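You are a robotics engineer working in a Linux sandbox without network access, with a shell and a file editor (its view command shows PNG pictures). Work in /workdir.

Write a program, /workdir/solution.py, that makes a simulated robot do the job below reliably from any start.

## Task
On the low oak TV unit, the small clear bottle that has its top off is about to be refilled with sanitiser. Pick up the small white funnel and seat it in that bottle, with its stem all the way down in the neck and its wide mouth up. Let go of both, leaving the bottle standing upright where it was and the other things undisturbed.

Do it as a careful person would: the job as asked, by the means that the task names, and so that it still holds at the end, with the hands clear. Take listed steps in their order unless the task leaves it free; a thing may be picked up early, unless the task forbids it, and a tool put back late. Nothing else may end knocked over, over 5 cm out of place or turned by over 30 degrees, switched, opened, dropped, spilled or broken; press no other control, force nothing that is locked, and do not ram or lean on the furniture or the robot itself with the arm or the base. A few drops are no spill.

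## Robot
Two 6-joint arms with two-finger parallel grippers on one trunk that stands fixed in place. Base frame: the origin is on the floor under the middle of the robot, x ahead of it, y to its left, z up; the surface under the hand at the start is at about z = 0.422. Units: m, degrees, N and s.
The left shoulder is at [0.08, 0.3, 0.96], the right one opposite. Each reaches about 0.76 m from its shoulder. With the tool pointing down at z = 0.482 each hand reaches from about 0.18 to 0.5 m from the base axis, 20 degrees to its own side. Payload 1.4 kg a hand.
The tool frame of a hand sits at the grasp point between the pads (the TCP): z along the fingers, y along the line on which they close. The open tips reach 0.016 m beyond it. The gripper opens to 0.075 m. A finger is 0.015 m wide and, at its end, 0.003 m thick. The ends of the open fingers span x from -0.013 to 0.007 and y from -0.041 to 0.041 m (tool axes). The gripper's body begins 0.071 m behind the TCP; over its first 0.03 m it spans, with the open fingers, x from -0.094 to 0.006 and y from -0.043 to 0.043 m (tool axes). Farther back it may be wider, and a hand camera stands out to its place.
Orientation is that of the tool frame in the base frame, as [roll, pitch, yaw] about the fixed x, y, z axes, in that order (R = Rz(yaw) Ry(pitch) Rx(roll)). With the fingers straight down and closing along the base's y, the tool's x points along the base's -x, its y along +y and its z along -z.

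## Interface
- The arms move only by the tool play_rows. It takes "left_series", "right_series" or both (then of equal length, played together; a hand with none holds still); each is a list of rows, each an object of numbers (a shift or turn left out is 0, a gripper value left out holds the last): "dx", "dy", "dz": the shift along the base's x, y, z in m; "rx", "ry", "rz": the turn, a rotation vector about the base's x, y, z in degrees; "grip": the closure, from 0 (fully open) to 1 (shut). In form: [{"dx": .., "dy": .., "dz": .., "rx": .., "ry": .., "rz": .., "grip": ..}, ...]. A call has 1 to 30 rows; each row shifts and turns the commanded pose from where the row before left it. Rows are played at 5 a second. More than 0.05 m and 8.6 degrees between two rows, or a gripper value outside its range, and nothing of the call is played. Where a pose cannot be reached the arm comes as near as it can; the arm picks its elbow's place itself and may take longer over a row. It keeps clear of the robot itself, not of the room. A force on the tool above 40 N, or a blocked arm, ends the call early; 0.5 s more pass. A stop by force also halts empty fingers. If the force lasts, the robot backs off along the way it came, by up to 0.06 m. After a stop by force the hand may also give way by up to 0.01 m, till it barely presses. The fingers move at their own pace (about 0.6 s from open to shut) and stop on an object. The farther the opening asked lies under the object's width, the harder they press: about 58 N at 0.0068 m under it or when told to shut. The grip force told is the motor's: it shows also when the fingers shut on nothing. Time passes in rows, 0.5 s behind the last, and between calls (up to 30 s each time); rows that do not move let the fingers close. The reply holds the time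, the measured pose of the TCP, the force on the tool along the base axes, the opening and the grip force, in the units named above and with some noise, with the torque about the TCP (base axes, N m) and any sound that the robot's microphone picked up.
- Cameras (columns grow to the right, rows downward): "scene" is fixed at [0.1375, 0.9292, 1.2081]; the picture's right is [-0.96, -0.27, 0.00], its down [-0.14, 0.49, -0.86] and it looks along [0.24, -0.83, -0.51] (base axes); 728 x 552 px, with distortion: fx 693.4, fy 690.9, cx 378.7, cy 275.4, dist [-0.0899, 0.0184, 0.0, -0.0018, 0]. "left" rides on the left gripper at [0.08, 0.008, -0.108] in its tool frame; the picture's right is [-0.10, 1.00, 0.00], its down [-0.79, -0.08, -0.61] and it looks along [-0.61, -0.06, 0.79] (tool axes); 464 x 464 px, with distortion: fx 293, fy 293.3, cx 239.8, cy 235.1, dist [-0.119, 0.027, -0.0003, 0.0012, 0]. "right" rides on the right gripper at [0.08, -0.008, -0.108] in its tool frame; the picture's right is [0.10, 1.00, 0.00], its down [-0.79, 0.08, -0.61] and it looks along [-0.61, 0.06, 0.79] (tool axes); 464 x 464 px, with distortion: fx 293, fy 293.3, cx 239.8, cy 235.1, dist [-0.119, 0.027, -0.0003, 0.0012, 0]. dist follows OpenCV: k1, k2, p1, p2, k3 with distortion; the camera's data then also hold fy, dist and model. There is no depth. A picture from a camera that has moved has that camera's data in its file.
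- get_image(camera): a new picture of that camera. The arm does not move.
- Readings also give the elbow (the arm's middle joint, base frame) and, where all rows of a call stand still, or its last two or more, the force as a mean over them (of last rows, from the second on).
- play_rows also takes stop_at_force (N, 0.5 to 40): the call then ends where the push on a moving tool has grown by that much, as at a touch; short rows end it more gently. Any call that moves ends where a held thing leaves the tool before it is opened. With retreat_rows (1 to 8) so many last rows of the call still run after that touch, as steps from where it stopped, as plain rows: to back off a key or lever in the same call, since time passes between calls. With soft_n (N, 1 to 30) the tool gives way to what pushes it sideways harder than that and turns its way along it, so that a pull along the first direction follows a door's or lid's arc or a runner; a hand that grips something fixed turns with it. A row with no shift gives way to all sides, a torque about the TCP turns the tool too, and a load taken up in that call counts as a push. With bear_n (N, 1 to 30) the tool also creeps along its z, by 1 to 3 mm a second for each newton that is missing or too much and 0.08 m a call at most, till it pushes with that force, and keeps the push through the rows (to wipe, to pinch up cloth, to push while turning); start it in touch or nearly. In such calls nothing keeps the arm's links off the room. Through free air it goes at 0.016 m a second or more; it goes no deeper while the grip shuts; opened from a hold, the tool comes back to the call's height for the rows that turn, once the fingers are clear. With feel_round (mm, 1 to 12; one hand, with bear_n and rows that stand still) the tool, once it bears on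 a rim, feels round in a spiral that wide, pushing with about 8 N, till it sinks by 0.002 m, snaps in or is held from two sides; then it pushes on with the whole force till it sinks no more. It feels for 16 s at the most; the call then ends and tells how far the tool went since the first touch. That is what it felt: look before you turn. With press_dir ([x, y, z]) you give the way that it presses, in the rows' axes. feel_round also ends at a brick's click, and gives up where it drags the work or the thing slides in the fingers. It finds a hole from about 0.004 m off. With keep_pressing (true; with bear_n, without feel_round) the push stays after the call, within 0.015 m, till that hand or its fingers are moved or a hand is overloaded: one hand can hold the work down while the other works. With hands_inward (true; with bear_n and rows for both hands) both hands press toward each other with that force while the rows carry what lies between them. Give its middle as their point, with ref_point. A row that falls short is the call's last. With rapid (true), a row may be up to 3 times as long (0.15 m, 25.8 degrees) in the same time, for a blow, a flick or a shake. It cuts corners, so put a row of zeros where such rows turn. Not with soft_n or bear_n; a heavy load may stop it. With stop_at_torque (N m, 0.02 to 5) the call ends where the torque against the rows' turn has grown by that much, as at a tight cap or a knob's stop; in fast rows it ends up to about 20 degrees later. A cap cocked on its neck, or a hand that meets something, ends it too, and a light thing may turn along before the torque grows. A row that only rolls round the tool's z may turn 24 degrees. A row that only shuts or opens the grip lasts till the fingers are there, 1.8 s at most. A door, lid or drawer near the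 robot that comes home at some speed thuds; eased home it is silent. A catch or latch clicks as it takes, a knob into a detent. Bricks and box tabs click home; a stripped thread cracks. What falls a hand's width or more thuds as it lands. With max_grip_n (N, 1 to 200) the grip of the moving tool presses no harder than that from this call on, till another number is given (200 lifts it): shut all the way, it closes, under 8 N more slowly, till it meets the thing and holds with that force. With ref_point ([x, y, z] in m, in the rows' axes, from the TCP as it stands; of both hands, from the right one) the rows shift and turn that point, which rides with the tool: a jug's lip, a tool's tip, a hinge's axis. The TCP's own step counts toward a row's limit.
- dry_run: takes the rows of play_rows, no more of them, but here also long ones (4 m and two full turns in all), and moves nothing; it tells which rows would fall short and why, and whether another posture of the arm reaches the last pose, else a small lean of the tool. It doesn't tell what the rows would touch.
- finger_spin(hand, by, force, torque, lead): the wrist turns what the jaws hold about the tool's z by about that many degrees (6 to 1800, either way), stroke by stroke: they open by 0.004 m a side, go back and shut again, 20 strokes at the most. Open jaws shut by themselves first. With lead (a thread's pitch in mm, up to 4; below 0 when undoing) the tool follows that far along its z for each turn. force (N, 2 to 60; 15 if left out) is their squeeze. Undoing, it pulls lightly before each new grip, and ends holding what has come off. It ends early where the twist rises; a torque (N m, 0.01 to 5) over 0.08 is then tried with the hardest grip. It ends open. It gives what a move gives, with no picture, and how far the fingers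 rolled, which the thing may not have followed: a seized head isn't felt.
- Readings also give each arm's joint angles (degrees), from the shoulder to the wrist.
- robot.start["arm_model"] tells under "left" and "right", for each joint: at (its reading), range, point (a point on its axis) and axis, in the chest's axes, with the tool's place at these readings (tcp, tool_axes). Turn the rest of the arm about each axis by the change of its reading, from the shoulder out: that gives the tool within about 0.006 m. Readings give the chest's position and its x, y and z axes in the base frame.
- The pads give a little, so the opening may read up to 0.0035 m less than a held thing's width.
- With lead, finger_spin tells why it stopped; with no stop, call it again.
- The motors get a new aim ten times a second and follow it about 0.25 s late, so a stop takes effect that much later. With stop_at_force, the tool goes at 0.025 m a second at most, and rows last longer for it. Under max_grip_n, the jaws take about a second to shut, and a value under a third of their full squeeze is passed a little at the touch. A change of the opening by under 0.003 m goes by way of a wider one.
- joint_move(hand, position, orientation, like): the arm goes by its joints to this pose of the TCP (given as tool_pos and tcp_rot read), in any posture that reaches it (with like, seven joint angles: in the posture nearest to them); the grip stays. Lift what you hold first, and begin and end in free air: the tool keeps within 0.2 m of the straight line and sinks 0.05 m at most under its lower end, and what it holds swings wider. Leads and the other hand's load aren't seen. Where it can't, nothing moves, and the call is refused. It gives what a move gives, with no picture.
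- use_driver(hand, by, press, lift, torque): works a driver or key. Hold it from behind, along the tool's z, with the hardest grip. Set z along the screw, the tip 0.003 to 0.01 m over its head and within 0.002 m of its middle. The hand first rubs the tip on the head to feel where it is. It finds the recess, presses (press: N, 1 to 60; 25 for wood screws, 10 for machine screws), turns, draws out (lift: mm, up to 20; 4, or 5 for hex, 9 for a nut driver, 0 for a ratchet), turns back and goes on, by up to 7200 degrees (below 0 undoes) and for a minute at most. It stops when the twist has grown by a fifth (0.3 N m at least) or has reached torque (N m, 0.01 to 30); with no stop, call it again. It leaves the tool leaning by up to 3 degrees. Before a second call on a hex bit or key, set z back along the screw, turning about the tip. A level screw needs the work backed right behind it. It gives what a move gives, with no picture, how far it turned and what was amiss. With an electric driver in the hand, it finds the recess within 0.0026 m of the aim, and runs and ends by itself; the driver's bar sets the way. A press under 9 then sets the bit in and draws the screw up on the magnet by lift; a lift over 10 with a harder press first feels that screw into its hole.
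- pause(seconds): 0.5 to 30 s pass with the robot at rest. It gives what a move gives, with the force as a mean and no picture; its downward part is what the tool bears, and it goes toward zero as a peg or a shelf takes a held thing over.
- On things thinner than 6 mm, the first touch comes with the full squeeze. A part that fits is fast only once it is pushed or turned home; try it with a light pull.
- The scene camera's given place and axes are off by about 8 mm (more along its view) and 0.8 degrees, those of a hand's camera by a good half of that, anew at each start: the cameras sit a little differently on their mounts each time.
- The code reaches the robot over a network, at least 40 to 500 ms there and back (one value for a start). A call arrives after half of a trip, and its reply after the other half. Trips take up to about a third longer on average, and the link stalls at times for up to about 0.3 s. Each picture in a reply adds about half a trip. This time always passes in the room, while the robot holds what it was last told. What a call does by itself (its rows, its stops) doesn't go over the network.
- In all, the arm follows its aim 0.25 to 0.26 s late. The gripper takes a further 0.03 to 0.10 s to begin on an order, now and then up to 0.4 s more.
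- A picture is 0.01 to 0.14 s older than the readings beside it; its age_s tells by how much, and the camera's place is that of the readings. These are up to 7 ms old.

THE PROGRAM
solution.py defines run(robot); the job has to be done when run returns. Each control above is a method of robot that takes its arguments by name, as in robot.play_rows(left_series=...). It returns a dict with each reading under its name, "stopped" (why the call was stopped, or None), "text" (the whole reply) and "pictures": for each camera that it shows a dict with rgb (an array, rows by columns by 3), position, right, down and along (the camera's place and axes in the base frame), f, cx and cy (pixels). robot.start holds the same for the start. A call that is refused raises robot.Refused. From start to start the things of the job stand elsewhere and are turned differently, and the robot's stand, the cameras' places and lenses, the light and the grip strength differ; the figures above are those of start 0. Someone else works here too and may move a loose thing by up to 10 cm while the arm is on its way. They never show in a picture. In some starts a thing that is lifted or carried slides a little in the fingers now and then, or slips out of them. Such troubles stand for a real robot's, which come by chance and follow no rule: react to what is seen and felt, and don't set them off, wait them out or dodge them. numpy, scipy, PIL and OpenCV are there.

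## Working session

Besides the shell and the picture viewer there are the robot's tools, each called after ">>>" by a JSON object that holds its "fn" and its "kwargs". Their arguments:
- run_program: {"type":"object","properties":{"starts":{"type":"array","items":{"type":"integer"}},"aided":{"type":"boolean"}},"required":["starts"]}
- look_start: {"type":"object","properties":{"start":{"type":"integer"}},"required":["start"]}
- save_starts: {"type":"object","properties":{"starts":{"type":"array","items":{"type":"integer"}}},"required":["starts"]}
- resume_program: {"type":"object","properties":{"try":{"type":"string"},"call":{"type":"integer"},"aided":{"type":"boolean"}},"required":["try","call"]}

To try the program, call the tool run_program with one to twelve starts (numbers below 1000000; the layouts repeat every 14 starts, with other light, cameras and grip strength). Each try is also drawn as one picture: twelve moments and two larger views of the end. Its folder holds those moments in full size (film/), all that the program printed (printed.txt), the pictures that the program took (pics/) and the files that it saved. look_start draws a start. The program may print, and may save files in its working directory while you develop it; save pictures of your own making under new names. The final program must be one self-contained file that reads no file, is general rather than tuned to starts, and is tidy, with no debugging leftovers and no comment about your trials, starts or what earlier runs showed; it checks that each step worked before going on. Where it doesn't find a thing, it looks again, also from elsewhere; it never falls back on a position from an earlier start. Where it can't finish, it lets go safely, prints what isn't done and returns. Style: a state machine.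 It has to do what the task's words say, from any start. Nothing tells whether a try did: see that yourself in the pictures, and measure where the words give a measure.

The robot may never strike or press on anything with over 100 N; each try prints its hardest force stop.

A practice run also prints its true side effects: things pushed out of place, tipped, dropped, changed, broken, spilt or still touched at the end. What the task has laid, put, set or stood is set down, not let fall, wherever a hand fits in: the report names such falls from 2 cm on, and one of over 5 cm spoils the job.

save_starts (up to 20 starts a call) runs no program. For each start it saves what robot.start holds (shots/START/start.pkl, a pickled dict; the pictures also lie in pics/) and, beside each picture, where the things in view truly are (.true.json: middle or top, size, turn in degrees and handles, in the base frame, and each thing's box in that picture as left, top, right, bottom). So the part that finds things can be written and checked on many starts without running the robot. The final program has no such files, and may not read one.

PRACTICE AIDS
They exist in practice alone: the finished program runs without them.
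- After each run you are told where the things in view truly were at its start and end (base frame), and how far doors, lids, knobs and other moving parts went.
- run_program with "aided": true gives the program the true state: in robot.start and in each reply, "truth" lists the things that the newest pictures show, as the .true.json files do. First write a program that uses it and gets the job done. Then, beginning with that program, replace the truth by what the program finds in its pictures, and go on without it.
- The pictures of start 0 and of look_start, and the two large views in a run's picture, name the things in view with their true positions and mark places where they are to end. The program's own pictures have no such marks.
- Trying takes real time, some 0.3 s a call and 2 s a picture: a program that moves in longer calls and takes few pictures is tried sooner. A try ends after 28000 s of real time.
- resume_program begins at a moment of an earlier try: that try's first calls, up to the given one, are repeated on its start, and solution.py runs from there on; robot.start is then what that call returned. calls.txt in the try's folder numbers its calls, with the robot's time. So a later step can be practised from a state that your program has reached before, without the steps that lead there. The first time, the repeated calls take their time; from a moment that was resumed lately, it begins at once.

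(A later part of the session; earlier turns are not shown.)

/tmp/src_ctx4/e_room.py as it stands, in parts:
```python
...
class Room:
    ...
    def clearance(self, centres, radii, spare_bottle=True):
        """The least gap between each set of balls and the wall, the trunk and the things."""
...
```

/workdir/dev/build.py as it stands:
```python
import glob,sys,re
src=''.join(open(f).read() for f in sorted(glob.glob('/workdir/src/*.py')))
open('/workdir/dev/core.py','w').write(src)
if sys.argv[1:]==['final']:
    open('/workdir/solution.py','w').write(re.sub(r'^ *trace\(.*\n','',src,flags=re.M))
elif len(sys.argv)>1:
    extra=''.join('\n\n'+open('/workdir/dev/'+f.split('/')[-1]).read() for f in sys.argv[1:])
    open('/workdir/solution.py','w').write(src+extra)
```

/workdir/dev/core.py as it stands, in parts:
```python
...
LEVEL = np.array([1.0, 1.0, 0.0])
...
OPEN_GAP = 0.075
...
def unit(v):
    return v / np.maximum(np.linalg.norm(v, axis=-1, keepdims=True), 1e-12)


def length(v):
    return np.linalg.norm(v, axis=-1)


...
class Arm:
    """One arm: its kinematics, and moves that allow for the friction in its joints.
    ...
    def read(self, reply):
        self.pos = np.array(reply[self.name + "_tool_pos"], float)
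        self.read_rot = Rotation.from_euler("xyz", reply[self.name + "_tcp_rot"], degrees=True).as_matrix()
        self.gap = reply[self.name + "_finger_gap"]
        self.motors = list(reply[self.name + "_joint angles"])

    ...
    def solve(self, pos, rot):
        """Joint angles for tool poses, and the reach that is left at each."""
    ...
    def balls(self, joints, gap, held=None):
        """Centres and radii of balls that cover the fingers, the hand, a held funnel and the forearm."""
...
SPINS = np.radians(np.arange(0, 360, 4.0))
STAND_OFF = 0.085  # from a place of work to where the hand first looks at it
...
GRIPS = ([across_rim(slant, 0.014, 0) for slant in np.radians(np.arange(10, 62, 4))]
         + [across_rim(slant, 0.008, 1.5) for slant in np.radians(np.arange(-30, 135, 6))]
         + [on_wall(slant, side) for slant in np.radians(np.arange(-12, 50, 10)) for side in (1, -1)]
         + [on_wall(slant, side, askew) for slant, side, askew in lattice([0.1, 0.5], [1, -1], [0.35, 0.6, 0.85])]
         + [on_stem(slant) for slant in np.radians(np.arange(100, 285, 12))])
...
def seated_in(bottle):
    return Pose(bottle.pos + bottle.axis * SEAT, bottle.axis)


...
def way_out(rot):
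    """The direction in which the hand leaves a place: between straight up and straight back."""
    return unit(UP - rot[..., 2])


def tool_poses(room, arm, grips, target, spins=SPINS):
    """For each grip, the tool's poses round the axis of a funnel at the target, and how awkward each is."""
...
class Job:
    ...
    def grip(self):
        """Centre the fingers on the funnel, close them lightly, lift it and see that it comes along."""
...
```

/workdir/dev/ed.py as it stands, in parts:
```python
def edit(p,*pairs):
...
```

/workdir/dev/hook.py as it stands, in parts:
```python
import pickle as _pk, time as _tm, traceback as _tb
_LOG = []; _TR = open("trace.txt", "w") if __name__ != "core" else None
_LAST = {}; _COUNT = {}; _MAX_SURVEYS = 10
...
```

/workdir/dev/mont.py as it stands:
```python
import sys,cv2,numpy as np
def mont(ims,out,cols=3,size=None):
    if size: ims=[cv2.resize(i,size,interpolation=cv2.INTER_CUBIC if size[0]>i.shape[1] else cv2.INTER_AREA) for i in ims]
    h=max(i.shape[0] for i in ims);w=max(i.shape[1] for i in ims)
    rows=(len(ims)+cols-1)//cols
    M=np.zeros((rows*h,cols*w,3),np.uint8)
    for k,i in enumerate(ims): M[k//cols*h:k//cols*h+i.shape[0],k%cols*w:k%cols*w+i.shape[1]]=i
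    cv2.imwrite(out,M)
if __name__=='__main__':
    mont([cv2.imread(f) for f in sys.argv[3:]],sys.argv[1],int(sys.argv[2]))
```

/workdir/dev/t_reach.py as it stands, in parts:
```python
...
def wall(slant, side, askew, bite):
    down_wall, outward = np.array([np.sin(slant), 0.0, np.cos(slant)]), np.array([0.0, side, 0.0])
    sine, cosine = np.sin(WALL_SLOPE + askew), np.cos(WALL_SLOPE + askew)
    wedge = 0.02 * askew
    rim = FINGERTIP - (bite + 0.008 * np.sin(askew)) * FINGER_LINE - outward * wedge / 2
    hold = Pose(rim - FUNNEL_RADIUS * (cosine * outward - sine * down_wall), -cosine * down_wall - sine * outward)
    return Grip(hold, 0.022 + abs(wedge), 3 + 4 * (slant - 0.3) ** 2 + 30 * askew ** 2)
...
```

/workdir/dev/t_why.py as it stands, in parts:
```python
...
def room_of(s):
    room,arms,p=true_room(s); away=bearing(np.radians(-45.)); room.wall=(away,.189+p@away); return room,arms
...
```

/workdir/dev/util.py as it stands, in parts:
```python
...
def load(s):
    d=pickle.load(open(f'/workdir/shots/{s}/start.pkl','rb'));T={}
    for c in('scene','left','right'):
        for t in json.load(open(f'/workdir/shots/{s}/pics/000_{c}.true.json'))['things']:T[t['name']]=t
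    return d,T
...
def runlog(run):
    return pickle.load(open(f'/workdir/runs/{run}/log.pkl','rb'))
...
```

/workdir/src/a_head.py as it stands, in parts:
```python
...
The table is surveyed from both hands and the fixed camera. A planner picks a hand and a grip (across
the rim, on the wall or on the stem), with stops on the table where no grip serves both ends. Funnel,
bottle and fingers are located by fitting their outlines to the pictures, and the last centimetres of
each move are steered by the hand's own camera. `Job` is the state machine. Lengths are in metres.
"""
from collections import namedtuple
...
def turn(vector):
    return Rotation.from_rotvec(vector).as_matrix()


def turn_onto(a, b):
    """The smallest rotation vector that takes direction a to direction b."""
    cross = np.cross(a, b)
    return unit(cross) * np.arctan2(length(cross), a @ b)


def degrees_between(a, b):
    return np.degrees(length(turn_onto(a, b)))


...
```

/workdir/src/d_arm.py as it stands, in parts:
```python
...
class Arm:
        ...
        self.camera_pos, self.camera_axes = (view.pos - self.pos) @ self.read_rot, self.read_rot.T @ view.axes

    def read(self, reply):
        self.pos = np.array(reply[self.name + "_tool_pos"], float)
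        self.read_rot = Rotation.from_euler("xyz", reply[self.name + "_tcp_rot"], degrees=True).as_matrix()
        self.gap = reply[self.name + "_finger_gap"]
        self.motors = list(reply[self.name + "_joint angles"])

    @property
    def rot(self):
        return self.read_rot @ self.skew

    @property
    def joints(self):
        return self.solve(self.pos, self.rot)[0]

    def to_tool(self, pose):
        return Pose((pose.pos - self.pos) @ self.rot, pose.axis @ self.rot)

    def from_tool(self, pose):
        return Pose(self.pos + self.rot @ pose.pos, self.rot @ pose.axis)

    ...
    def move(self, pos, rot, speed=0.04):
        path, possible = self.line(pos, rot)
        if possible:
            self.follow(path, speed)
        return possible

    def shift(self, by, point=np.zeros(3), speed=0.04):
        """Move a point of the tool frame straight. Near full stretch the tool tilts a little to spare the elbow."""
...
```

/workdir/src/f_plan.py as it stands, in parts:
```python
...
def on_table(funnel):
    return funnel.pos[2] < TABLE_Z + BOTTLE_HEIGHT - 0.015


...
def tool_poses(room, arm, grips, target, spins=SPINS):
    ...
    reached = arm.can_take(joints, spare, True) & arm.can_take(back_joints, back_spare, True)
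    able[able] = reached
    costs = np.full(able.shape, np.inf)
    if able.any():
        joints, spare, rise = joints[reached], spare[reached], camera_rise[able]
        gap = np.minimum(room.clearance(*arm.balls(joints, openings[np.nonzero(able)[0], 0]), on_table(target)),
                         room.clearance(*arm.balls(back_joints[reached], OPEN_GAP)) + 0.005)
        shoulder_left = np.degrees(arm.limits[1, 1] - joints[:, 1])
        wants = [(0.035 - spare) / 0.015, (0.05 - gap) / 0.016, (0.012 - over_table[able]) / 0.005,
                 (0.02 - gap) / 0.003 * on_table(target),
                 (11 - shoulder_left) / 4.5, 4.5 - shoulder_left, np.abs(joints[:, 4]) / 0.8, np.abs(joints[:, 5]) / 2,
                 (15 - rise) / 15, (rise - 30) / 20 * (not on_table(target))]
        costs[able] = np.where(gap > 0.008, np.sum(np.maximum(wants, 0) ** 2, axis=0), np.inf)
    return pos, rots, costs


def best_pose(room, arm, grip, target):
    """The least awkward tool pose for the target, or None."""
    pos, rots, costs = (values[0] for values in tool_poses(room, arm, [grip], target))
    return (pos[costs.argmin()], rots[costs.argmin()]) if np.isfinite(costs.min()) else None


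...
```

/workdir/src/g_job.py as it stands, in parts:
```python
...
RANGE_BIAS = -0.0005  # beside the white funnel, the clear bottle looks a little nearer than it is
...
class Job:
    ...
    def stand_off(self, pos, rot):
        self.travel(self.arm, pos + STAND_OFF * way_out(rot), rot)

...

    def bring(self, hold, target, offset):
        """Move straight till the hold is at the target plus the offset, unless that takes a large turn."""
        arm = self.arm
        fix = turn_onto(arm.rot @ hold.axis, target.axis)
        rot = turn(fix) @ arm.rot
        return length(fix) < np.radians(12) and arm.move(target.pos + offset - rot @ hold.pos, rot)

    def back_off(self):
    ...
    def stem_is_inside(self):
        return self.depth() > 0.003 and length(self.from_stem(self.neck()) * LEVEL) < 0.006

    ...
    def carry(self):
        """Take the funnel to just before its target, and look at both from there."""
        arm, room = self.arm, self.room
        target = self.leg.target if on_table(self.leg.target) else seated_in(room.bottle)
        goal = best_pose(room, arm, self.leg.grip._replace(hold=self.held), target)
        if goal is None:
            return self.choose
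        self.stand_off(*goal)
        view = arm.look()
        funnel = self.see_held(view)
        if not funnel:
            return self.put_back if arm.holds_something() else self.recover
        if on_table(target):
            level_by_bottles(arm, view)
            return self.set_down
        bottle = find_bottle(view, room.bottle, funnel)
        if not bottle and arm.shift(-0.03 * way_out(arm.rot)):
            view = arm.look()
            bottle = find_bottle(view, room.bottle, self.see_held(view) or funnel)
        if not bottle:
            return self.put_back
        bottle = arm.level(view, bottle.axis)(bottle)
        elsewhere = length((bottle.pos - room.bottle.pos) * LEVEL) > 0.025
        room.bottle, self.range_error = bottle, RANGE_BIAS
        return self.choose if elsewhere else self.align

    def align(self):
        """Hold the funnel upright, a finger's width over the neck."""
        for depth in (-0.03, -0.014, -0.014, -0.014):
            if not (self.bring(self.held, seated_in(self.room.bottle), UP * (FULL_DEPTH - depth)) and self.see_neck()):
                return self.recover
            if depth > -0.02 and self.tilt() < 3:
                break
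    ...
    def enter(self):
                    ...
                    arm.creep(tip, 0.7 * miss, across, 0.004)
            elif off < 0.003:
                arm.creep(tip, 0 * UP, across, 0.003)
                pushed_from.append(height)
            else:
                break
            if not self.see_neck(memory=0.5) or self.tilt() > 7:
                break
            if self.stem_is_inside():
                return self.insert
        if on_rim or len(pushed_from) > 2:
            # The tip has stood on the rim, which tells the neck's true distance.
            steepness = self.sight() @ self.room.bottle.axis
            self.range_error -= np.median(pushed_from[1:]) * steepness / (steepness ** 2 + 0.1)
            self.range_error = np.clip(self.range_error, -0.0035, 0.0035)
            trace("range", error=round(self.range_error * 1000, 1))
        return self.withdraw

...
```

```bash
cd /workdir/dev && cat util.py | head -40; cat replay.py | head -40; python3 - <<'E'
import pickle,numpy as np
D=pickle.load(open('../runs/036_start81/log.pkl','rb'))
import json
print(json.dumps(D['start']['arm_model']['right']))
E
```

```text
import sys,pickle,json,time;sys.path.insert(0,'/workdir/dev')
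from core import *
from mont import mont
np.set_printoptions(precision=1,suppress=True,linewidth=220)
FN,BN='small funnel','small white-topped spray bottle'
def load(s):
    d=pickle.load(open(f'/workdir/shots/{s}/start.pkl','rb'));T={}
    for c in('scene','left','right'):
        for t in json.load(open(f'/workdir/shots/{s}/pics/000_{c}.true.json'))['things']:T[t['name']]=t
    return d,T
def draw(view,items,size=450,half=None,flip=False,gamma=.7):
    UV=[]
    for shape,pose in items:
        P,N,K=shape.edges(pose,view.pos,.0025);UV.append((view.project(P),K))
    a=np.vstack([u for u,k in UV]);c=(a.min(0)+a.max(0))/2
    half=half or np.abs(a-c).max()*1.25;k=size/2/half*(-1 if flip else 1)
    M=np.array([[k,0,size/2-k*c[0]],[0,k,size/2-k*c[1]]])
    im=cv2.warpAffine((255*(view.rgb/255)**gamma).astype(np.uint8)[...,::-1].copy(),M,(size,size),flags=cv2.INTER_CUBIC)
    for uv,K in UV:
        for u,kk in zip((uv-c)*k+size/2,K): cv2.circle(im,tuple(int(x*16) for x in u),16,(0,255,0) if kk=='outline' else (0,0,255),-1,cv2.LINE_AA,4)
    return im
import glob,os
def runlog(run):
    return pickle.load(open(f'/workdir/runs/{run}/log.pkl','rb'))
def picture(run,n,L=None):
    L=L or runlog(run); name,k,r=L['log'][n-1]; c=k['camera']; p=dict(r['pictures'][c])
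    fs=glob.glob(f'/workdir/data/{run}/*.png') or glob.glob(f'/workdir/runs/{run}/pics/*.png')
    fs=sorted(fs,key=lambda f:int(os.path.basename(f).split('_')[0]))
    total=sum(x[0]=='get_image' for x in L['log']); i=sum(x[0]=='get_image' for x in L['log'][:n-1])
    f=fs[len(fs)-total+i]; assert f.endswith(c+'.png'),f
    p['rgb']=cv2.imread(f)[...,::-1].copy()
    return p,{t['name']:t for t in r.get('truth',[])}
def fitview(run,n,L=None):
    L=L or runlog(run); p,T=picture(run,n,L); v=View(p); fs=[f for f in L['fits'] if f[0]==n]
    if fs: v.pos,v.axes=fs[-1][3],fs[-1][4]
    return v,{f[2]:Pose(*f[5]) for f in fs if f[5]},T
def crop(v,point,k=4,size=480,gamma=.8,flip=True):
    c=v.project(point); k=-k if flip else k
    M=np.array([[k,0,size/2-k*c[0]],[0,k,size/2-k*c[1]]])
    return cv2.warpAffine((255*(v.rgb/255)**gamma).astype(np.uint8)[...,::-1].copy(),M,(size,size),flags=cv2.INTER_CUBIC)
from util import *
import core
core.trace=lambda *a,**k:None
class Fake: pass
def frames(run):
    """(call, arm name, view, {shape: (expected, pose, agree)}, truth, gap) for each tracked picture"""
    cache=f'/tmp/frames_{run}.pkl'
    L=runlog(run)
    if os.path.exists(cache): rows=pickle.load(open(cache,'rb'))
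    else:
        r=Fake(); r.start=dict(L['start']); r.start['pictures']={c:dict(p,rgb=np.zeros((8,8,3),np.uint8)) for c,p in L['start']['pictures'].items()}
        arms={n:Arm(r,n) for n in('left','right')}; rows=[]
        for n,(name,k,rep) in enumerate(L['log'],1):
            if name=='play_rows':
                arms['left' if 'left_series' in k else 'right'].read(rep)
            elif k['camera']!='scene':
                a=arms[k['camera']]; p,T=picture(run,n,L); r.get_image=lambda camera:{'pictures':{camera:p}}
                v=a.look(); fs=[f for f in L['fits'] if f[0]==n and f[1] in('track','find_near')]
                if fs: rows.append((n,a.name,np.packbits(v.free>.5),fs,a.gap))
        pickle.dump(rows,open(cache,'wb'))
    for n,name,free,fs,gap in rows:
        p,T=picture(run,n,L); v=View(p); v.free=np.unpackbits(free).reshape(v.free.shape).astype(np.float32); v.pos,v.axes=fs[0][3],fs[0][4]
        yield n,name,v,{f[2]:(Pose(*f[7]),f[5] and Pose(*f[5]),f[6]) for f in fs},T,gap
def show(v,shape,pose,size=480,half=None,hidden_by=None,extra=()):
    P,O,K=shape.edges(pose,v.pos,.0012); keep=v.shows(P)
    if hidden_by is not None: keep&=~FUNNEL.covers(hidden_by,v.pos,P,margin=.0015)
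    off=np.arange(-2,2.01,.5); st,sc=strengths(v,P,O,K,off); m,h=peaks(st,off,1.5); ok=(np.abs(m)<.8)&(h>3)
    uv=v.project(P); c=(uv.min(0)+uv.max(0))/2; half=half or np.abs(uv-c).max()*1.2; k=-size/2/half
    M=np.array([[k,0,size/2-k*c[0]],[0,k,size/2-k*c[1]]])
    im=cv2.warpAffine(v.rgb.astype(np.uint8)[...,::-1].copy(),M,(size,size),flags=cv2.INTER_CUBIC)
    for u,o,kk in zip((uv-c)*k+size/2,ok,keep): cv2.circle(im,tuple(int(x*16) for x in u),20,(255,0,0) if not kk else (0,255,0) if o else (0,0,255),-1,cv2.LINE_AA,4)
    return im
def surveys(run):
    """(call, views) for each survey"""
    L=runlog(run)
    for f in L['fits']:
        if f[1]!='room': continue
        n=f[0]; calls=[i for i in range(1,n+1) if L['log'][i-1][0]=='get_image'][-len(f[3]):]
        views=[]
        for c,(pos,axes,free) in zip(calls,f[3]):
{"at": [14.85, 22.16, 0.0, 117.13, 41.18, 90.35, 14.83], "range": [[-148.0, 173.0], [-88.0, 118.0], [0.0, 0.0], [2.0, 175.0], [-88.0, 88.0], [2.0, 178.0], [-118.0, 118.0]], "point": [[0.06, -0.3, -0.0409], [0.0793, -0.2949, 0.0], [0.0793, -0.2949, 0.0], [0.1756, -0.2693, 0.2445], [0.374, -0.2167, 0.0979], [0.4116, -0.2068, 0.0236], [0.3732, -0.2172, -0.0114]], "axis": [[0.0, 0.0, 1.0], [-0.2563, 0.9666, 0.0], [0.0, 0.0, 0.0], [-0.2563, 0.9666, 0.0], [-0.2563, 0.9666, 0.0], [-0.9666, -0.2562, 0.0082], [-0.0064, -0.008, -0.9999]], "slides": [false, false, false, false, false, false, false], "tcp": [0.3284, -0.2183, -0.1421], "tool_axes": [[-1.0, -0.0002, 0.0064], [-0.0003, 1.0, -0.008], [-0.0064, -0.008, -0.9999]]}
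```

```bash
cd /workdir/dev && python3 - <<'E'
from util import *
import core
core.trace=lambda *a,**k:None
class Fake: pass
L=runlog('036_start81')
r=Fake(); r.start=dict(L['start']); r.start['pictures']={c:dict(p,rgb=np.zeros((8,8,3),np.uint8)) for c,p in L['start']['pictures'].items()}
a=Arm(r,'right')
print('links',np.round(a.links*1000,1),'base',a.base*1000,'wrist',a.wrist*1000, 'limits', np.degrees(a.limits))
for n,(name,k,rep) in enumerate(L['log'],1):
    if 'right_joint angles' in rep and (n<30 and n%3==0 or 108<n<150) and name!='get_image' and ('right_series' in k or name=='joint_move'):
        a.read(rep); j,sp=a.solve(a.pos,a.rot); m=np.array(a.motors)[[0,1,3,4,5,6]]
        print(n,name[:4],np.degrees(j),m,np.degrees(j)-m,'spare %.1f'%(sp*1000))
E
```

```text
links [ 20.  264.  252.2  74. ] base [  59.9 -300.   959.8] wrist [ -44.     0.  -166.3] limits [[-148.   -88.   -11.8  -74.2  -88.  -118. ]
 [ 173.   118.   161.2  101.8   88.   118. ]]
12 play [  8.8  13.2 121.6  45.7  -3.4 -31.1] [  8.8  13.2 135.4  31.8  93.4 -31.1] [  0.   -0.  -13.8  13.9 -96.8   0. ] spare 264.3
15 play [ 48.4  80.7  89.4 -30.7 -16.3  15.7] [ 48.4  80.7 103.1 -44.5 106.2  15.6] [   0.    -0.   -13.7   13.8 -122.5    0.1] spare 149.1
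18 play [ 46.7  81.6  88.5 -32.7 -14.2  14.4] [ 46.8  81.6 102.2 -46.5 104.3  14.5] [  -0.1   -0.   -13.7   13.8 -118.5   -0.1] spare 146.3
21 play [ 46.4  90.6  77.4 -30.7 -14.   14.2] [ 46.4  90.6  91.1 -44.5 104.1  14.2] [  -0.    -0.   -13.7   13.8 -118.1   -0. ] spare 113.2
27 play [ 45.6 102.9  60.3 -27.9 -13.5  13. ] [ 45.6 102.9  74.1 -41.6 103.5  13. ] [  -0.     0.   -13.8   13.7 -117.     0. ] spare 69.8
109 play [ 38.3  58.6  73.3  26.8 -24.  -48.4] [ 38.3  58.6  87.   13.1 114.  -48.3] [  -0.    -0.   -13.7   13.7 -138.    -0.1] spare 101.9
110 play [ 26.5  79.6  56.6   9.7 -36.6  37.9] [ 26.4  79.6  70.4  -4.2 126.5  37.9] [   0.1   -0.   -13.8   13.9 -163.1    0. ] spare 61.6
112 play [ 23.9  95.5  26.4  25.9 -33.7  36.3] [ 23.9  95.5  40.4  12.  123.7  36.3] [   0.     0.   -14.    13.9 -157.4    0. ] spare 13.6
114 play [ 24.2  99.7  22.2  25.2 -33.9  36.3] [ 24.2  99.5  36.2  11.2 123.8  36.3] [  -0.     0.2  -14.    14.  -157.7    0. ] spare 9.6
116 play [ 24.2 103.4  16.   25.6 -33.6  36.2] [ 24.2 103.4  29.9  11.8 123.6  36.2] [  -0.     0.   -13.9   13.8 -157.2   -0. ] spare 5.0
118 play [ 24.2 103.   18.1  25.7 -33.   35.7] [ 24.2 103.   31.9  11.9 123.   35.7] [  -0.    -0.   -13.8   13.8 -156.    -0. ] spare 6.4
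120 play [ 24.3 100.5  21.   26.7 -33.2  36.1] [ 24.3 100.5  35.   12.8 123.3  36.2] [  -0.     0.   -14.    13.9 -156.5   -0.1] spare 8.7
122 play [ 24.  103.7  15.5  26.1 -32.6  35.4] [ 24.  103.7  29.3  12.2 122.5  35.4] [  -0.     0.   -13.8   13.9 -155.1    0. ] spare 4.7
124 play [ 24.  103.5  16.   25.9 -32.8  35.1] [ 24.  103.6  29.6  12.1 122.8  35.1] [   0.    -0.1  -13.6   13.8 -155.6    0. ] spare 5.0
126 play [ 24.  105.3  11.6  28.3 -33.1  35.2] [ 24.  105.   26.1  14.  123.   35.1] [   0.     0.3  -14.5   14.3 -156.1    0.1] spare 2.7
128 play [ 24.  106.4   9.5  28.9 -33.5  35.2] [ 24.  106.4  23.2  15.1 123.4  35.1] [  -0.    -0.   -13.7   13.8 -156.9    0.1] spare 1.8
130 play [ 23.9 106.8  10.   29.2 -33.3  35.1] [ 23.9 106.8  23.8  15.3 123.3  35.1] [   0.     0.   -13.8   13.9 -156.6    0. ] spare 2.0
132 play [ 24.  106.9   9.2  29.2 -33.3  35.1] [ 23.9 107.1  22.6  15.7 123.3  35.1] [   0.1   -0.2  -13.4   13.5 -156.6   -0. ] spare 1.6
134 play [ 23.9 109.4   4.5  30.  -33.   34.8] [ 23.9 109.3  18.6  16.  123.   34.8] [  -0.     0.1  -14.1   14.  -156.    -0. ] spare 0.4
136 play [ 23.8 110.4   4.   30.4 -33.4  34.7] [ 23.8 109.6  19.6  15.6 123.4  34.6] [   0.     0.8  -15.6   14.8 -156.8    0.1] spare 0.3
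138 play [ 23.9 109.9   5.3  29.4 -33.5  34.7] [ 23.9 109.2  20.5  14.8 123.5  34.7] [  -0.     0.7  -15.2   14.6 -157.    -0. ] spare 0.6
140 play [ 24.1 107.8   6.3  33.  -33.9  35.4] [ 24.1 107.8  20.1  19.2 123.9  35.4] [   0.    -0.   -13.8   13.8 -157.8    0. ] spare 0.8
142 play [ 24.5 107.7   2.9  30.6 -33.7  35.4] [ 24.5 108.   16.1  17.1 123.7  35.4] [  -0.    -0.3  -13.2   13.5 -157.4   -0. ] spare 0.2
144 play [ 24.5 106.8   0.   32.7 -33.9  35.9] [ 24.5 106.   15.4  18.  123.9  35.9] [   0.     0.8  -15.4   14.7 -157.8   -0. ] spare -0.1
146 play [ 24.5 107.    2.   32.5 -33.9  35.8] [ 24.6 107.4  15.   19.1 123.9  35.9] [  -0.1   -0.4  -13.    13.4 -157.8   -0.1] spare 0.1
147 play [ 24.9 103.3   0.   41.5 -35.4  37.2] [ 24.9 102.8  14.8  27.1 125.4  37.2] [  -0.     0.5  -14.8   14.4 -160.8   -0. ] spare -0.1
148 play [ 27.1  94.4   4.5  55.2 -38.1  42.1] [ 27.1  94.8  17.4  41.9 128.1  42.1] [   0.    -0.4  -12.9   13.3 -166.2   -0. ] spare 0.4
149 play [ 16.9  77.4  67.9 -10.7   2.6 -11.3] [ 16.9  77.4  81.5 -24.4  87.4 -11.3] [  0.   -0.  -13.6  13.7 -84.8  -0. ] spare 87.9
```

```bash
cd /workdir/dev && cat t_why.py | head -40; grep -n "room F\|plan\|cost" ../runs/036_start81/trace.txt | cut -c1-260; python3 - <<'E'
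from util import *
import core
core.trace=lambda *a,**k:None
class Fake: pass
import glob
for run in sorted(glob.glob('../runs/0[23]*_start*/log.pkl')):
    name=run.split('/')[2]
    tr=open(run.replace('log.pkl','trace.txt')).read().split('\n')
    L=runlog(name)
    out=[]
    for i,l in enumerate(tr):
        if l.startswith('== enter') :
            n=int(l.split()[3]); side=l.split()[5]
            nxt=next((x for x in tr[i+1:] if x.startswith('==')),None)
            if not nxt: continue
            n2=int(nxt.split()[3])
            el=[rep[side+'_joint angles'][3]-13.8 for nm,k,rep in L['log'][n-2:n2] if side+'_joint angles' in rep]
            out.append('%.0f..%.0f/%d>%s'%(el[0],min(el),(n2-n)//2,nxt.split()[1][:3]))
    if out and any(float(o.split('..')[1].split('/')[0])<36 for o in out): print(name,int(name.split('start')[1])%14,out)
E
```

```text
from t_opts import *
def room_of(s):
    room,arms,p=true_room(s); away=bearing(np.radians(-45.)); room.wall=(away,.189+p@away); return room,arms
def why(room,arm,grips,target,spins=SPINS):
    frames = np.array([frame_along(grip.hold.axis).T for grip in grips])
    rots = frame_along(target.axis) @ turn(spins[:, None] * UP) @ frames[:, None]
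    pos = target.pos - np.einsum("gsij,gj->gsi", rots, [grip.hold.pos for grip in grips])
    openings = np.array([[grip.opening] for grip in grips]); upward = rots[..., 2, :]
    fingers = (upward * [1, 0, 1]) @ FINGER_FRAME.T - np.abs(upward[..., 1:2]) * (FINGER_FRAME[:, 1] + openings[..., None] / 2)
    body = upward @ HAND_BALLS[:, :3].T - HAND_BALLS[:, 3] - 0.008
    over = pos[..., 2] + np.minimum(fingers.min(axis=-1), body.min(axis=-1)) - TABLE_Z
    G,S=np.nonzero((over>-.004)&(upward[...,2]<-.1)); p,r=pos[G,S],rots[G,S]
    q,sp=arm.solve(p,r); qb,spb=arm.solve(p+STAND_OFF*way_out(r),r)
    lim=lambda q:np.degrees(np.minimum(q-arm.limits[0],arm.limits[1]-q))
    gap=room.clearance(*arm.balls(q,openings[G,0])); gb=room.clearance(*arm.balls(qb,OPEN_GAP))
    v=np.column_stack([-over[G,S]*1000,(r[:,2,2]+.3)*50,(0.004-sp)*1000,(0.004-spb)*1000,4.5-lim(q).min(1),4.5-lim(qb).min(1),(0.008-gap)*1000,(0.003-gb)*1000])
    tot=np.maximum(v,0).sum(1)
    for k in np.argsort(tot)[:6]: print(arm.name[0],name(grips[G[k]]),round(np.degrees(spins[S[k]])),'tot %.1f'%tot[k],dict((n,round(x,1)) for n,x in zip('table down spare spareb lim limb gap gapb'.split(),v[k].tolist()) if x>0),np.degrees(q[k]).round())
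def lie(centre,yaw):
    st=lying(np.radians(yaw)); return Pose(np.r_[centre,0]+st.pos+0.0205*st.axis*LEVEL,st.axis)
if __name__=='__main__':
  for s,c,yaw in((10,[.536,-.022],82),(9,[.634,.186],-91)):
    room,arms=room_of(s); print(s,np.degrees(arms[0].limits).round())
    for a in arms: why(room,a,GRIPS,lie(c,yaw))
8:  room F [416.9 28.8 469.5][0.0 0.0] B [612.0 -134.1 513.0][0.0 0.0] ['[550.1 -4.8 546.0]', '[395.9 -159.0 622.0]', '[395.9 -159.0 672.0]', '[614.6 56.5 546.0]', '[648.5 78.6 546.0]'] (-46, np.float64(0.578))  TF[426, 28, 445] t0 TB[626, -129] t0
10:  cost total 6.7 rest 0.0
11:  plan ('right', 'A', '[-3.2 0.0 2.6]', '[-71.9 0.0 -69.5]', 46, '[612.0 -134.1 538.5][0.0 0.0]')
17:  cost total 7.7 rest 0.0
18:  plan ('right', 'A', '[-3.2 0.0 2.6]', '[-71.9 0.0 -69.5]', 46, '[621.9 -135.0 538.5][0.0 0.0]')
104:  cost total 29.6 rest 24.0
105:  plan ('right', 'A', '[-7.0 0.1 4.7]', '[-85.3 -2.1 -52.2]', 59, '[464.9 -19.8 444.2]<yaw 150 tilt 67>')
124:  room F [461.0 -21.6 444.2]<yaw 150 tilt 67> B [619.9 -133.0 513.0][0.0 0.0] ['[558.9 -4.8 546.0]', '[621.0 52.2 546.0]', '[405.0 -160.7 622.0]', '[405.0 -160.7 672.0]', '[657.7 83.0 546.0]'] (-44, np.float64(0.592))  TF[481, -30, 435] t67 TB[625, -129] t
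126:  cost total 12.9 rest 0.0
127:  plan ('right', 'A', '[-1.4 0.0 8.4]', '[-80.9 0.0 -58.8]', 54, '[619.9 -133.0 538.5][0.0 0.0]')
132:  cost total 11.2 rest 0.0
133:  plan ('right', 'A', '[-1.4 0.0 8.4]', '[-74.3 0.0 -66.9]', 48, '[624.3 -140.1 538.5][0.0 0.0]')
246:  cost total 6.7 rest 0.0
247:  plan ('right', 'A', '[-0.3 0.0 6.6]', '[-73.3 -8.0 -67.6]', 47, '[636.4 -121.6 531.6][0.0 0.0]')
020_start16 2 ['40..34/10>wit', '36..33/10>wit', '34..30/9>ins']
020_start27 13 ['39..35/7>ins']
020_start39 11 ['23..18/7>ins']
025_start44 2 ['32..27/6>ins']
025_start52 10 ['38..33/7>ins']
025_start53 11 ['25..21/5>ins']
025_start55 13 ['34..31/6>ins']
026_start58 2 ['37..33/9>ins']
027_start67 11 ['29..25/7>wit', '30..23/9>wit', '34..29/8>wit', '32..29/9>wit', '32..27/9>wit', '32..29/6>wit', '40..37/8>wit', '41..36/9>ins']
027_start69 13 ['31..26/5>ins']
027_start76 6 ['34..31/11>ins']
035_start108 10 ['35..31/6>ins']
036_start81 11 ['27..22/8>wit', '22..16/2>wit', '21..5/9>wit', '6..2/1>wit', '48..43/6>ins']
036_start83 13 ['35..32/6>ins']
```

```bash
cd /workdir/dev && cat t_opts.py | head -30; cat ../src/e_room.py | sed -n 60,106p; cat > t_seat.py <<'E'
from t_why import *
def parts(room,arm,grip,target):
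    pos,rots,costs=(v[0] for v in tool_poses(room,arm,[grip],target))
    for k in np.nonzero(np.isfinite(costs))[0]:
        q,sp=arm.solve(pos[k],rots[k]); gap=room.clearance(*arm.balls(q[None],grip.opening))[0]
        qb,_=arm.solve(pos[k]+STAND_OFF*way_out(rots[k]),rots[k]); gb=room.clearance(*arm.balls(qb[None],OPEN_GAP))[0]
        rise=np.degrees(np.arcsin(unit(pos[k]+rots[k]@arm.camera_pos-target.pos)[2]))
        print('   spin %3.0f cost %5.1f spare %4.0f gap %3.0f gb %3.0f rise %3.0f'%(np.degrees(SPINS[k]),costs[k],sp*1000,gap*1000,gb*1000,rise),np.degrees(q).round())
if __name__=='__main__':
  for s in (11,):
    room,arms=room_of(s); a=arms[1]
    for g in GRIPS[:13:3]+GRIPS[13+11:13+16:2]:
        print(name(g)); parts(room,a,g,seated_in(room.bottle))
E
python3 t_seat.py
```

```text
from replay import *
def true_room(s):
    d,T=load(s); room=Room.__new__(Room); c=lambda n:np.array(T[n]['centre'])
    room.funnel=Pose(at_height(c(FN),STANDING.pos[2]),UP); room.bottle=Pose(at_height(c(BN),.513),UP)
    p=c('large black-topped pump bottle'); room.posts=[Post(at_height(p,TABLE_Z+.2),.045),Post(at_height(p,TABLE_Z+.25),.035)]
    room.posts+=[Post(at_height(p+o,.546),.018) for o in([.156,.162,0],[.218,.22,0])]
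    r=Fake(); r.start=d; return room,[Arm(r,'left'),Arm(r,'right')],p
def name(g): return ('A' if g.opening>.06 else 'C' if g.opening<.02 else 'B' if g.opening<.023 else 'DEFG'[np.searchsorted([.03,.035,.04],g.opening)])+'%d'%round(np.degrees(np.arctan2(-g.hold.axis[0],-g.hold.axis[2])))+('' if g.opening>.03 else '+-'[int(g.hold.axis[1]>0)])+("'" if g.cost==1.5 else '')
if __name__=='__main__':
    for s,wall in((13,None),(11,None),(2,None)):
        room,arms,p=true_room(s); away=bearing(np.radians(-45.)); 
        room.wall=(away,float(sys.argv[1])+p@away); a=arms[1]; print('layout',s,'wall',room.wall[1],'bottle to wall',room.wall[1]-room.bottle.pos@away)
        pos,rots,costs=tool_poses(room,a,GRIPS,seated_in(room.bottle)); out=[]
        for g in range(len(GRIPS)):
            if not np.isfinite(costs[g].min()): continue
            k=costs[g].argmin(); q,sp=a.solve(pos[g,k],rots[g,k]); gap=room.clearance(*a.balls(q[None],GRIPS[g].opening),False)[0]
            ok=np.isfinite(costs[g]); best=np.degrees(a.solve(pos[g,ok],rots[g,ok])[0][:,2]).max()
            out.append((costs[g,k]+GRIPS[g].cost,name(GRIPS[g]),np.degrees(q).round(),'spare %.0f gap %.0f'%(sp*1000,gap*1000),'max elbow %.0f'%best))
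        for o in sorted(out,key=lambda o:o[0])[:9]: print(' %.1f'%o[0],*o[1:])
        self.funnel, self.bottle, self.posts = None, None, []
        taken = []
        for group in groups:
            kind, axis = group[0].kind, unit(np.sum([s.pose.axis for s in group], axis=0))
            pos = np.mean([s.pose.pos for s in group], axis=0) - drift
            if any(length((pos - other) * LEVEL) < 0.028 for other in taken):
                continue
            taken.append(pos)
            if kind == "pump":
                self.posts += [Post(at_height(pos, TABLE_Z + 0.2), 0.045), Post(at_height(pos, TABLE_Z + 0.25), 0.035)]
            elif kind == "funnel":
                self.funnel = self.funnel or Pose(at_height(pos, group[0].pose.pos[2]), axis)
            elif not self.bottle and np.median([s.pink for s in group if s.pink is not None] or [1]) < PINK:
                self.bottle = Pose(pos, UP)
            else:
                self.posts.append(Post(pos + UP * 0.033, 0.018))

    @staticmethod
    def _group(seen):
        """Sightings of one thing from different sides, the surest things first."""
        groups = []
        for s in sorted(seen, key=lambda s: -s.score):
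            for group in groups:
                if alike(s, group[0]) and length(s.pose.pos - group[0].pose.pos) < 0.022:
                    group.append(s)
                    break
            else:
                groups.append([s])
        sure = [group for group in groups if len(group) > 1 and group[0].score > 0.62]
        return sorted(sure, key=lambda group: -sum(s.score - 0.5 for s in group))

    def shift(self, by):
        by = by * LEVEL
        self.posts = [Post(top + by, radius) for top, radius in self.posts]
        self.bottle = self.bottle and Pose(self.bottle.pos + by, self.bottle.axis)
        self.wall = self.wall and (self.wall[0], self.wall[1] + self.wall[0] @ by)

    def clearance(self, centres, radii, spare_bottle=True):
        """The least gap between each set of balls and the wall, the trunk and the things."""
        x, z = centres[..., 0], centres[..., 2]
        gaps = [np.maximum(x - 0.14, np.abs(z - 0.86) - 0.07), length(centres * LEVEL) - 0.11]
        if self.wall:
            gaps.append(self.wall[1] - centres @ self.wall[0])
        for top, radius in self.posts + ([Post(self.bottle.pos, 0.016)] if spare_bottle and self.bottle else []):
            beside, above = length((centres - top) * LEVEL) - radius, z - top[2]
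            gaps.append(np.hypot(np.maximum(beside, 0), np.maximum(above, 0)))
        return (np.min(gaps, axis=0) - radii).min(axis=-1)
A10
A22
A34
A46
   spin 156 cost   7.2 spare    7 gap  17 gb  35 rise   7 [ 23. 106.  19.  20. -32.  37.]
   spin 160 cost   6.7 spare   13 gap  17 gb  30 rise   7 [ 23. 103.  25.  14. -29.  33.]
   spin 164 cost   6.7 spare   18 gap  15 gb  24 rise   7 [ 22. 101.  30.  10. -27.  29.]
   spin 168 cost   6.9 spare   22 gap  12 gb  17 rise   7 [ 22. 100.  34.   6. -24.  25.]
   spin 172 cost   7.3 spare   26 gap  10 gb   7 rise   7 [ 21.  99.  36.   3. -21.  21.]
A58
A36'
A48'
   spin 152 cost   6.9 spare    7 gap  20 gb  41 rise   7 [ 25. 105.  19.  22. -36.  41.]
   spin 156 cost   6.4 spare   14 gap  20 gb  34 rise   7 [ 24. 102.  27.  15. -34.  37.]
   spin 160 cost   6.5 spare   20 gap  16 gb  28 rise   7 [ 24. 100.  32.   9. -31.  32.]
   spin 164 cost   7.0 spare   25 gap  11 gb  22 rise   7 [ 23.  99.  36.   5. -28.  28.]
A60'
```

```bash
cd /workdir/dev && cat > t_tmp.py <<'E'
from t_seat import *
room,arms=room_of(11); a=arms[1]
print(room.wall, room.bottle.pos@room.wall[0])
g=GRIPS[9]; target=seated_in(room.bottle)
pos,rots,costs=(v[0] for v in tool_poses(room,a,[g],target))
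for k in range(36,56):
    q,sp=a.solve(pos[k],rots[k]); c,r=a.balls(q[None],g.opening); c=c[0]
    w=room.wall[1]-c@room.wall[0]-r
    po=np.min([np.hypot(np.maximum(length((c-t)*LEVEL)-rad,0),np.maximum(c[:,2]-t[2],0))-r for t,rad in room.posts],axis=0)
    qb,_=a.solve(pos[k]+STAND_OFF*way_out(rots[k]),rots[k]); cb,rb=a.balls(qb[None],OPEN_GAP); cb=cb[0]
    wb=room.wall[1]-cb@room.wall[0]-rb
    print(round(np.degrees(SPINS[k])),'spare %.0f wall %.0f (%d/%d) posts %.0f (%d) back wall %.0f (%d)'%(sp*1000,w.min()*1000,w.argmin(),len(r),po.min()*1000,po.argmin(),wb.min()*1000,wb.argmin()),np.degrees(q).round())
L=runlog('036_start81')
for n in (150,153,165,170):
    nm,k,rep=L['log'][n-1]; print(n,nm,rep.get('right_joint angles'),rep.get('right_tool_pos'))
E
python3 t_tmp.py
```

```text
(array([ 0.7, -0.7,  0. ]), np.float64(0.590636651713959)) 0.5338656197958435
144 spare -13 wall 36 (73/117) posts 27 (111) back wall 63 (73) [ 25. 113.   0.  40. -39.  51.]
148 spare -6 wall 30 (73/117) posts 29 (111) back wall 59 (73) [ 24. 114.   0.  36. -37.  46.]
152 spare 1 wall 26 (73/117) posts 28 (111) back wall 55 (73) [ 24. 111.   7.  29. -34.  42.]
156 spare 7 wall 23 (73/117) posts 23 (111) back wall 51 (73) [ 23. 106.  19.  20. -32.  37.]
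160 spare 13 wall 20 (73/117) posts 19 (111) back wall 47 (73) [ 23. 103.  25.  14. -29.  33.]
164 spare 18 wall 18 (73/117) posts 15 (111) back wall 43 (73) [ 22. 101.  30.  10. -27.  29.]
168 spare 22 wall 16 (73/117) posts 12 (111) back wall 40 (73) [ 22. 100.  34.   6. -24.  25.]
172 spare 26 wall 14 (73/117) posts 10 (111) back wall 36 (73) [ 21.  99.  36.   3. -21.  21.]
176 spare 29 wall 12 (73/117) posts 8 (111) back wall 32 (73) [ 21.  98.  38.   0. -17.  18.]
180 spare 31 wall 10 (73/117) posts 6 (111) back wall 29 (73) [ 20.  98.  40.  -2. -14.  14.]
184 spare 33 wall 9 (74/117) posts 6 (111) back wall 25 (74) [ 19.  97.  41.  -4. -11.  11.]
188 spare 35 wall 7 (74/117) posts 5 (111) back wall 21 (74) [18. 97. 42. -5. -7.  7.]
192 spare 36 wall 6 (74/117) posts 6 (111) back wall 18 (74) [18. 97. 43. -6. -4.  4.]
196 spare 36 wall 5 (74/117) posts 8 (111) back wall 15 (74) [17. 97. 43. -6. -1.  1.]
200 spare 36 wall 4 (74/117) posts 10 (111) back wall 11 (74) [16. 97. 43. -6.  3. -3.]
204 spare 35 wall 3 (77/117) posts 12 (111) back wall 9 (77) [15. 97. 43. -5.  6. -6.]
208 spare 34 wall 1 (77/117) posts 15 (111) back wall 4 (77) [15. 97. 42. -4. 10. -9.]
212 spare 32 wall -2 (77/117) posts 19 (111) back wall -1 (77) [ 14.  97.  41.  -3.  13. -13.]
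216 spare 30 wall -4 (78/117) posts 23 (111) back wall -6 (78) [ 13.  98.  39.  -1.  16. -16.]
220 spare 27 wall -6 (78/117) posts 28 (111) back wall -10 (78) [ 13.  99.  37.   2.  19. -20.]
150 get_image None None
153 play_rows [18.0, 90.9, 0.0, 61.7, -17.6, 89.5, -11.4] [0.623, -0.1249, 0.5657]
165 play_rows [18.2, 94.9, 0.0, 56.9, -16.4, 89.8, -11.1] [0.6224, -0.1239, 0.5479]
170 get_image None None
```

```bash
cd /workdir/dev && rm -rf old/src_ctx10a && cp -r ../src old/src_ctx10a && python3 - <<'E'
from ed import edit
edit('f_plan.py',
 ("""        wants = [(0.035 - spare) / 0.015, (0.05 - gap) / 0.016, (0.012 - over_table[able]) / 0.005,
                 (0.02 - gap) / 0.003 * on_table(target),
""","""        wants = [(0.035 - spare) / 0.015, (0.05 - gap) / 0.016, (0.012 - over_table[able]) / 0.005,
                 (0.02 - gap) / 0.003 if on_table(target) else (0.02 - spare) / 0.008,
"""))
edit('d_arm.py',
 ("""    def to_tool(self, pose):
""","""    @property
    def spare(self):
        return self.solve(self.pos, self.rot)[1]

    def to_tool(self, pose):
"""))
edit('g_job.py',
 ("""        elsewhere = length((bottle.pos - room.bottle.pos) * LEVEL) > 0.025
        room.bottle, self.range_error = bottle, RANGE_BIAS
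        return self.choose if elsewhere else self.align
""","""        elsewhere = length((bottle.pos - room.bottle.pos) * LEVEL) > 0.025
        if not elsewhere:
            room.shift(bottle.pos - room.bottle.pos)
        room.bottle, self.range_error = bottle, RANGE_BIAS
        if elsewhere:
            return self.choose
        if arm.solve(*self.placing(self.held, seated_in(bottle)))[1] < 0.015:  # farther off than planned for
            self.stand_off(*(best_pose(room, arm, self.leg.grip._replace(hold=self.held), seated_in(bottle)) or goal))
        return self.align
"""),
 ('''    def bring(self, hold, target, offset):
        """Move straight till the hold is at the target plus the offset, unless that takes a large turn."""
        arm = self.arm
        fix = turn_onto(arm.rot @ hold.axis, target.axis)
        rot = turn(fix) @ arm.rot
        return length(fix) < np.radians(12) and arm.move(target.pos + offset - rot @ hold.pos, rot)
''','''    def placing(self, hold, target):
        """The tool's pose that puts the hold at the target with the least turn."""
        rot = turn(turn_onto(self.arm.rot @ hold.axis, target.axis)) @ self.arm.rot
        return target.pos - rot @ hold.pos, rot

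    def bring(self, hold, target, offset):
        """Move straight till the hold is at the target plus the offset, unless that takes a large turn."""
        pos, rot = self.placing(hold, target)
        return degrees_between(self.arm.rot @ hold.axis, target.axis) < 12 and self.arm.move(pos + offset, rot)
'''),
 ("""            if self.stem_is_inside():
                return self.insert
        if on_rim""","""            if self.stem_is_inside():
                return self.insert
            if arm.spare < 0.003:  # a straight arm can't be steered
                return self.rethink
        if on_rim"""))
edit('a_head.py',
 ("""the rim, on the wall or on the stem), with stops on the table where no grip serves both ends. Funnel,
bottle and fingers are located by fitting their outlines to the pictures, and the last centimetres of
each move are steered by the hand's own camera. `Job` is the state machine. Lengths are in metres.
""","""the rim, on the wall or on the stem), with stops on the table where no grip serves both ends; a funnel
at the edge of reach is first slid nearer. Funnel, bottle and fingers are located by fitting their
outlines to the pictures, and the last centimetres of each move are steered by the hand's own camera.
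`Job` is the state machine. Lengths are in metres.
"""))
E
cd /workdir && python3 dev/build.py hook.py && cd dev && python3 t_seat.py | head -30
```

```text
A10
A22
A34
A46
   spin 156 cost   9.8 spare    7 gap  17 gb  35 rise   7 [ 23. 106.  19.  20. -32.  37.]
   spin 160 cost   7.5 spare   13 gap  17 gb  30 rise   7 [ 23. 103.  25.  14. -29.  33.]
   spin 164 cost   6.8 spare   18 gap  15 gb  24 rise   7 [ 22. 101.  30.  10. -27.  29.]
   spin 168 cost   6.9 spare   22 gap  12 gb  17 rise   7 [ 22. 100.  34.   6. -24.  25.]
   spin 172 cost   7.3 spare   26 gap  10 gb   7 rise   7 [ 21.  99.  36.   3. -21.  21.]
A58
A36'
A48'
   spin 152 cost   9.4 spare    7 gap  20 gb  41 rise   7 [ 25. 105.  19.  22. -36.  41.]
   spin 156 cost   7.0 spare   14 gap  20 gb  34 rise   7 [ 24. 102.  27.  15. -34.  37.]
   spin 160 cost   6.5 spare   20 gap  16 gb  28 rise   7 [ 24. 100.  32.   9. -31.  32.]
   spin 164 cost   7.0 spare   25 gap  11 gb  22 rise   7 [ 23.  99.  36.   5. -28.  28.]
A60'
```

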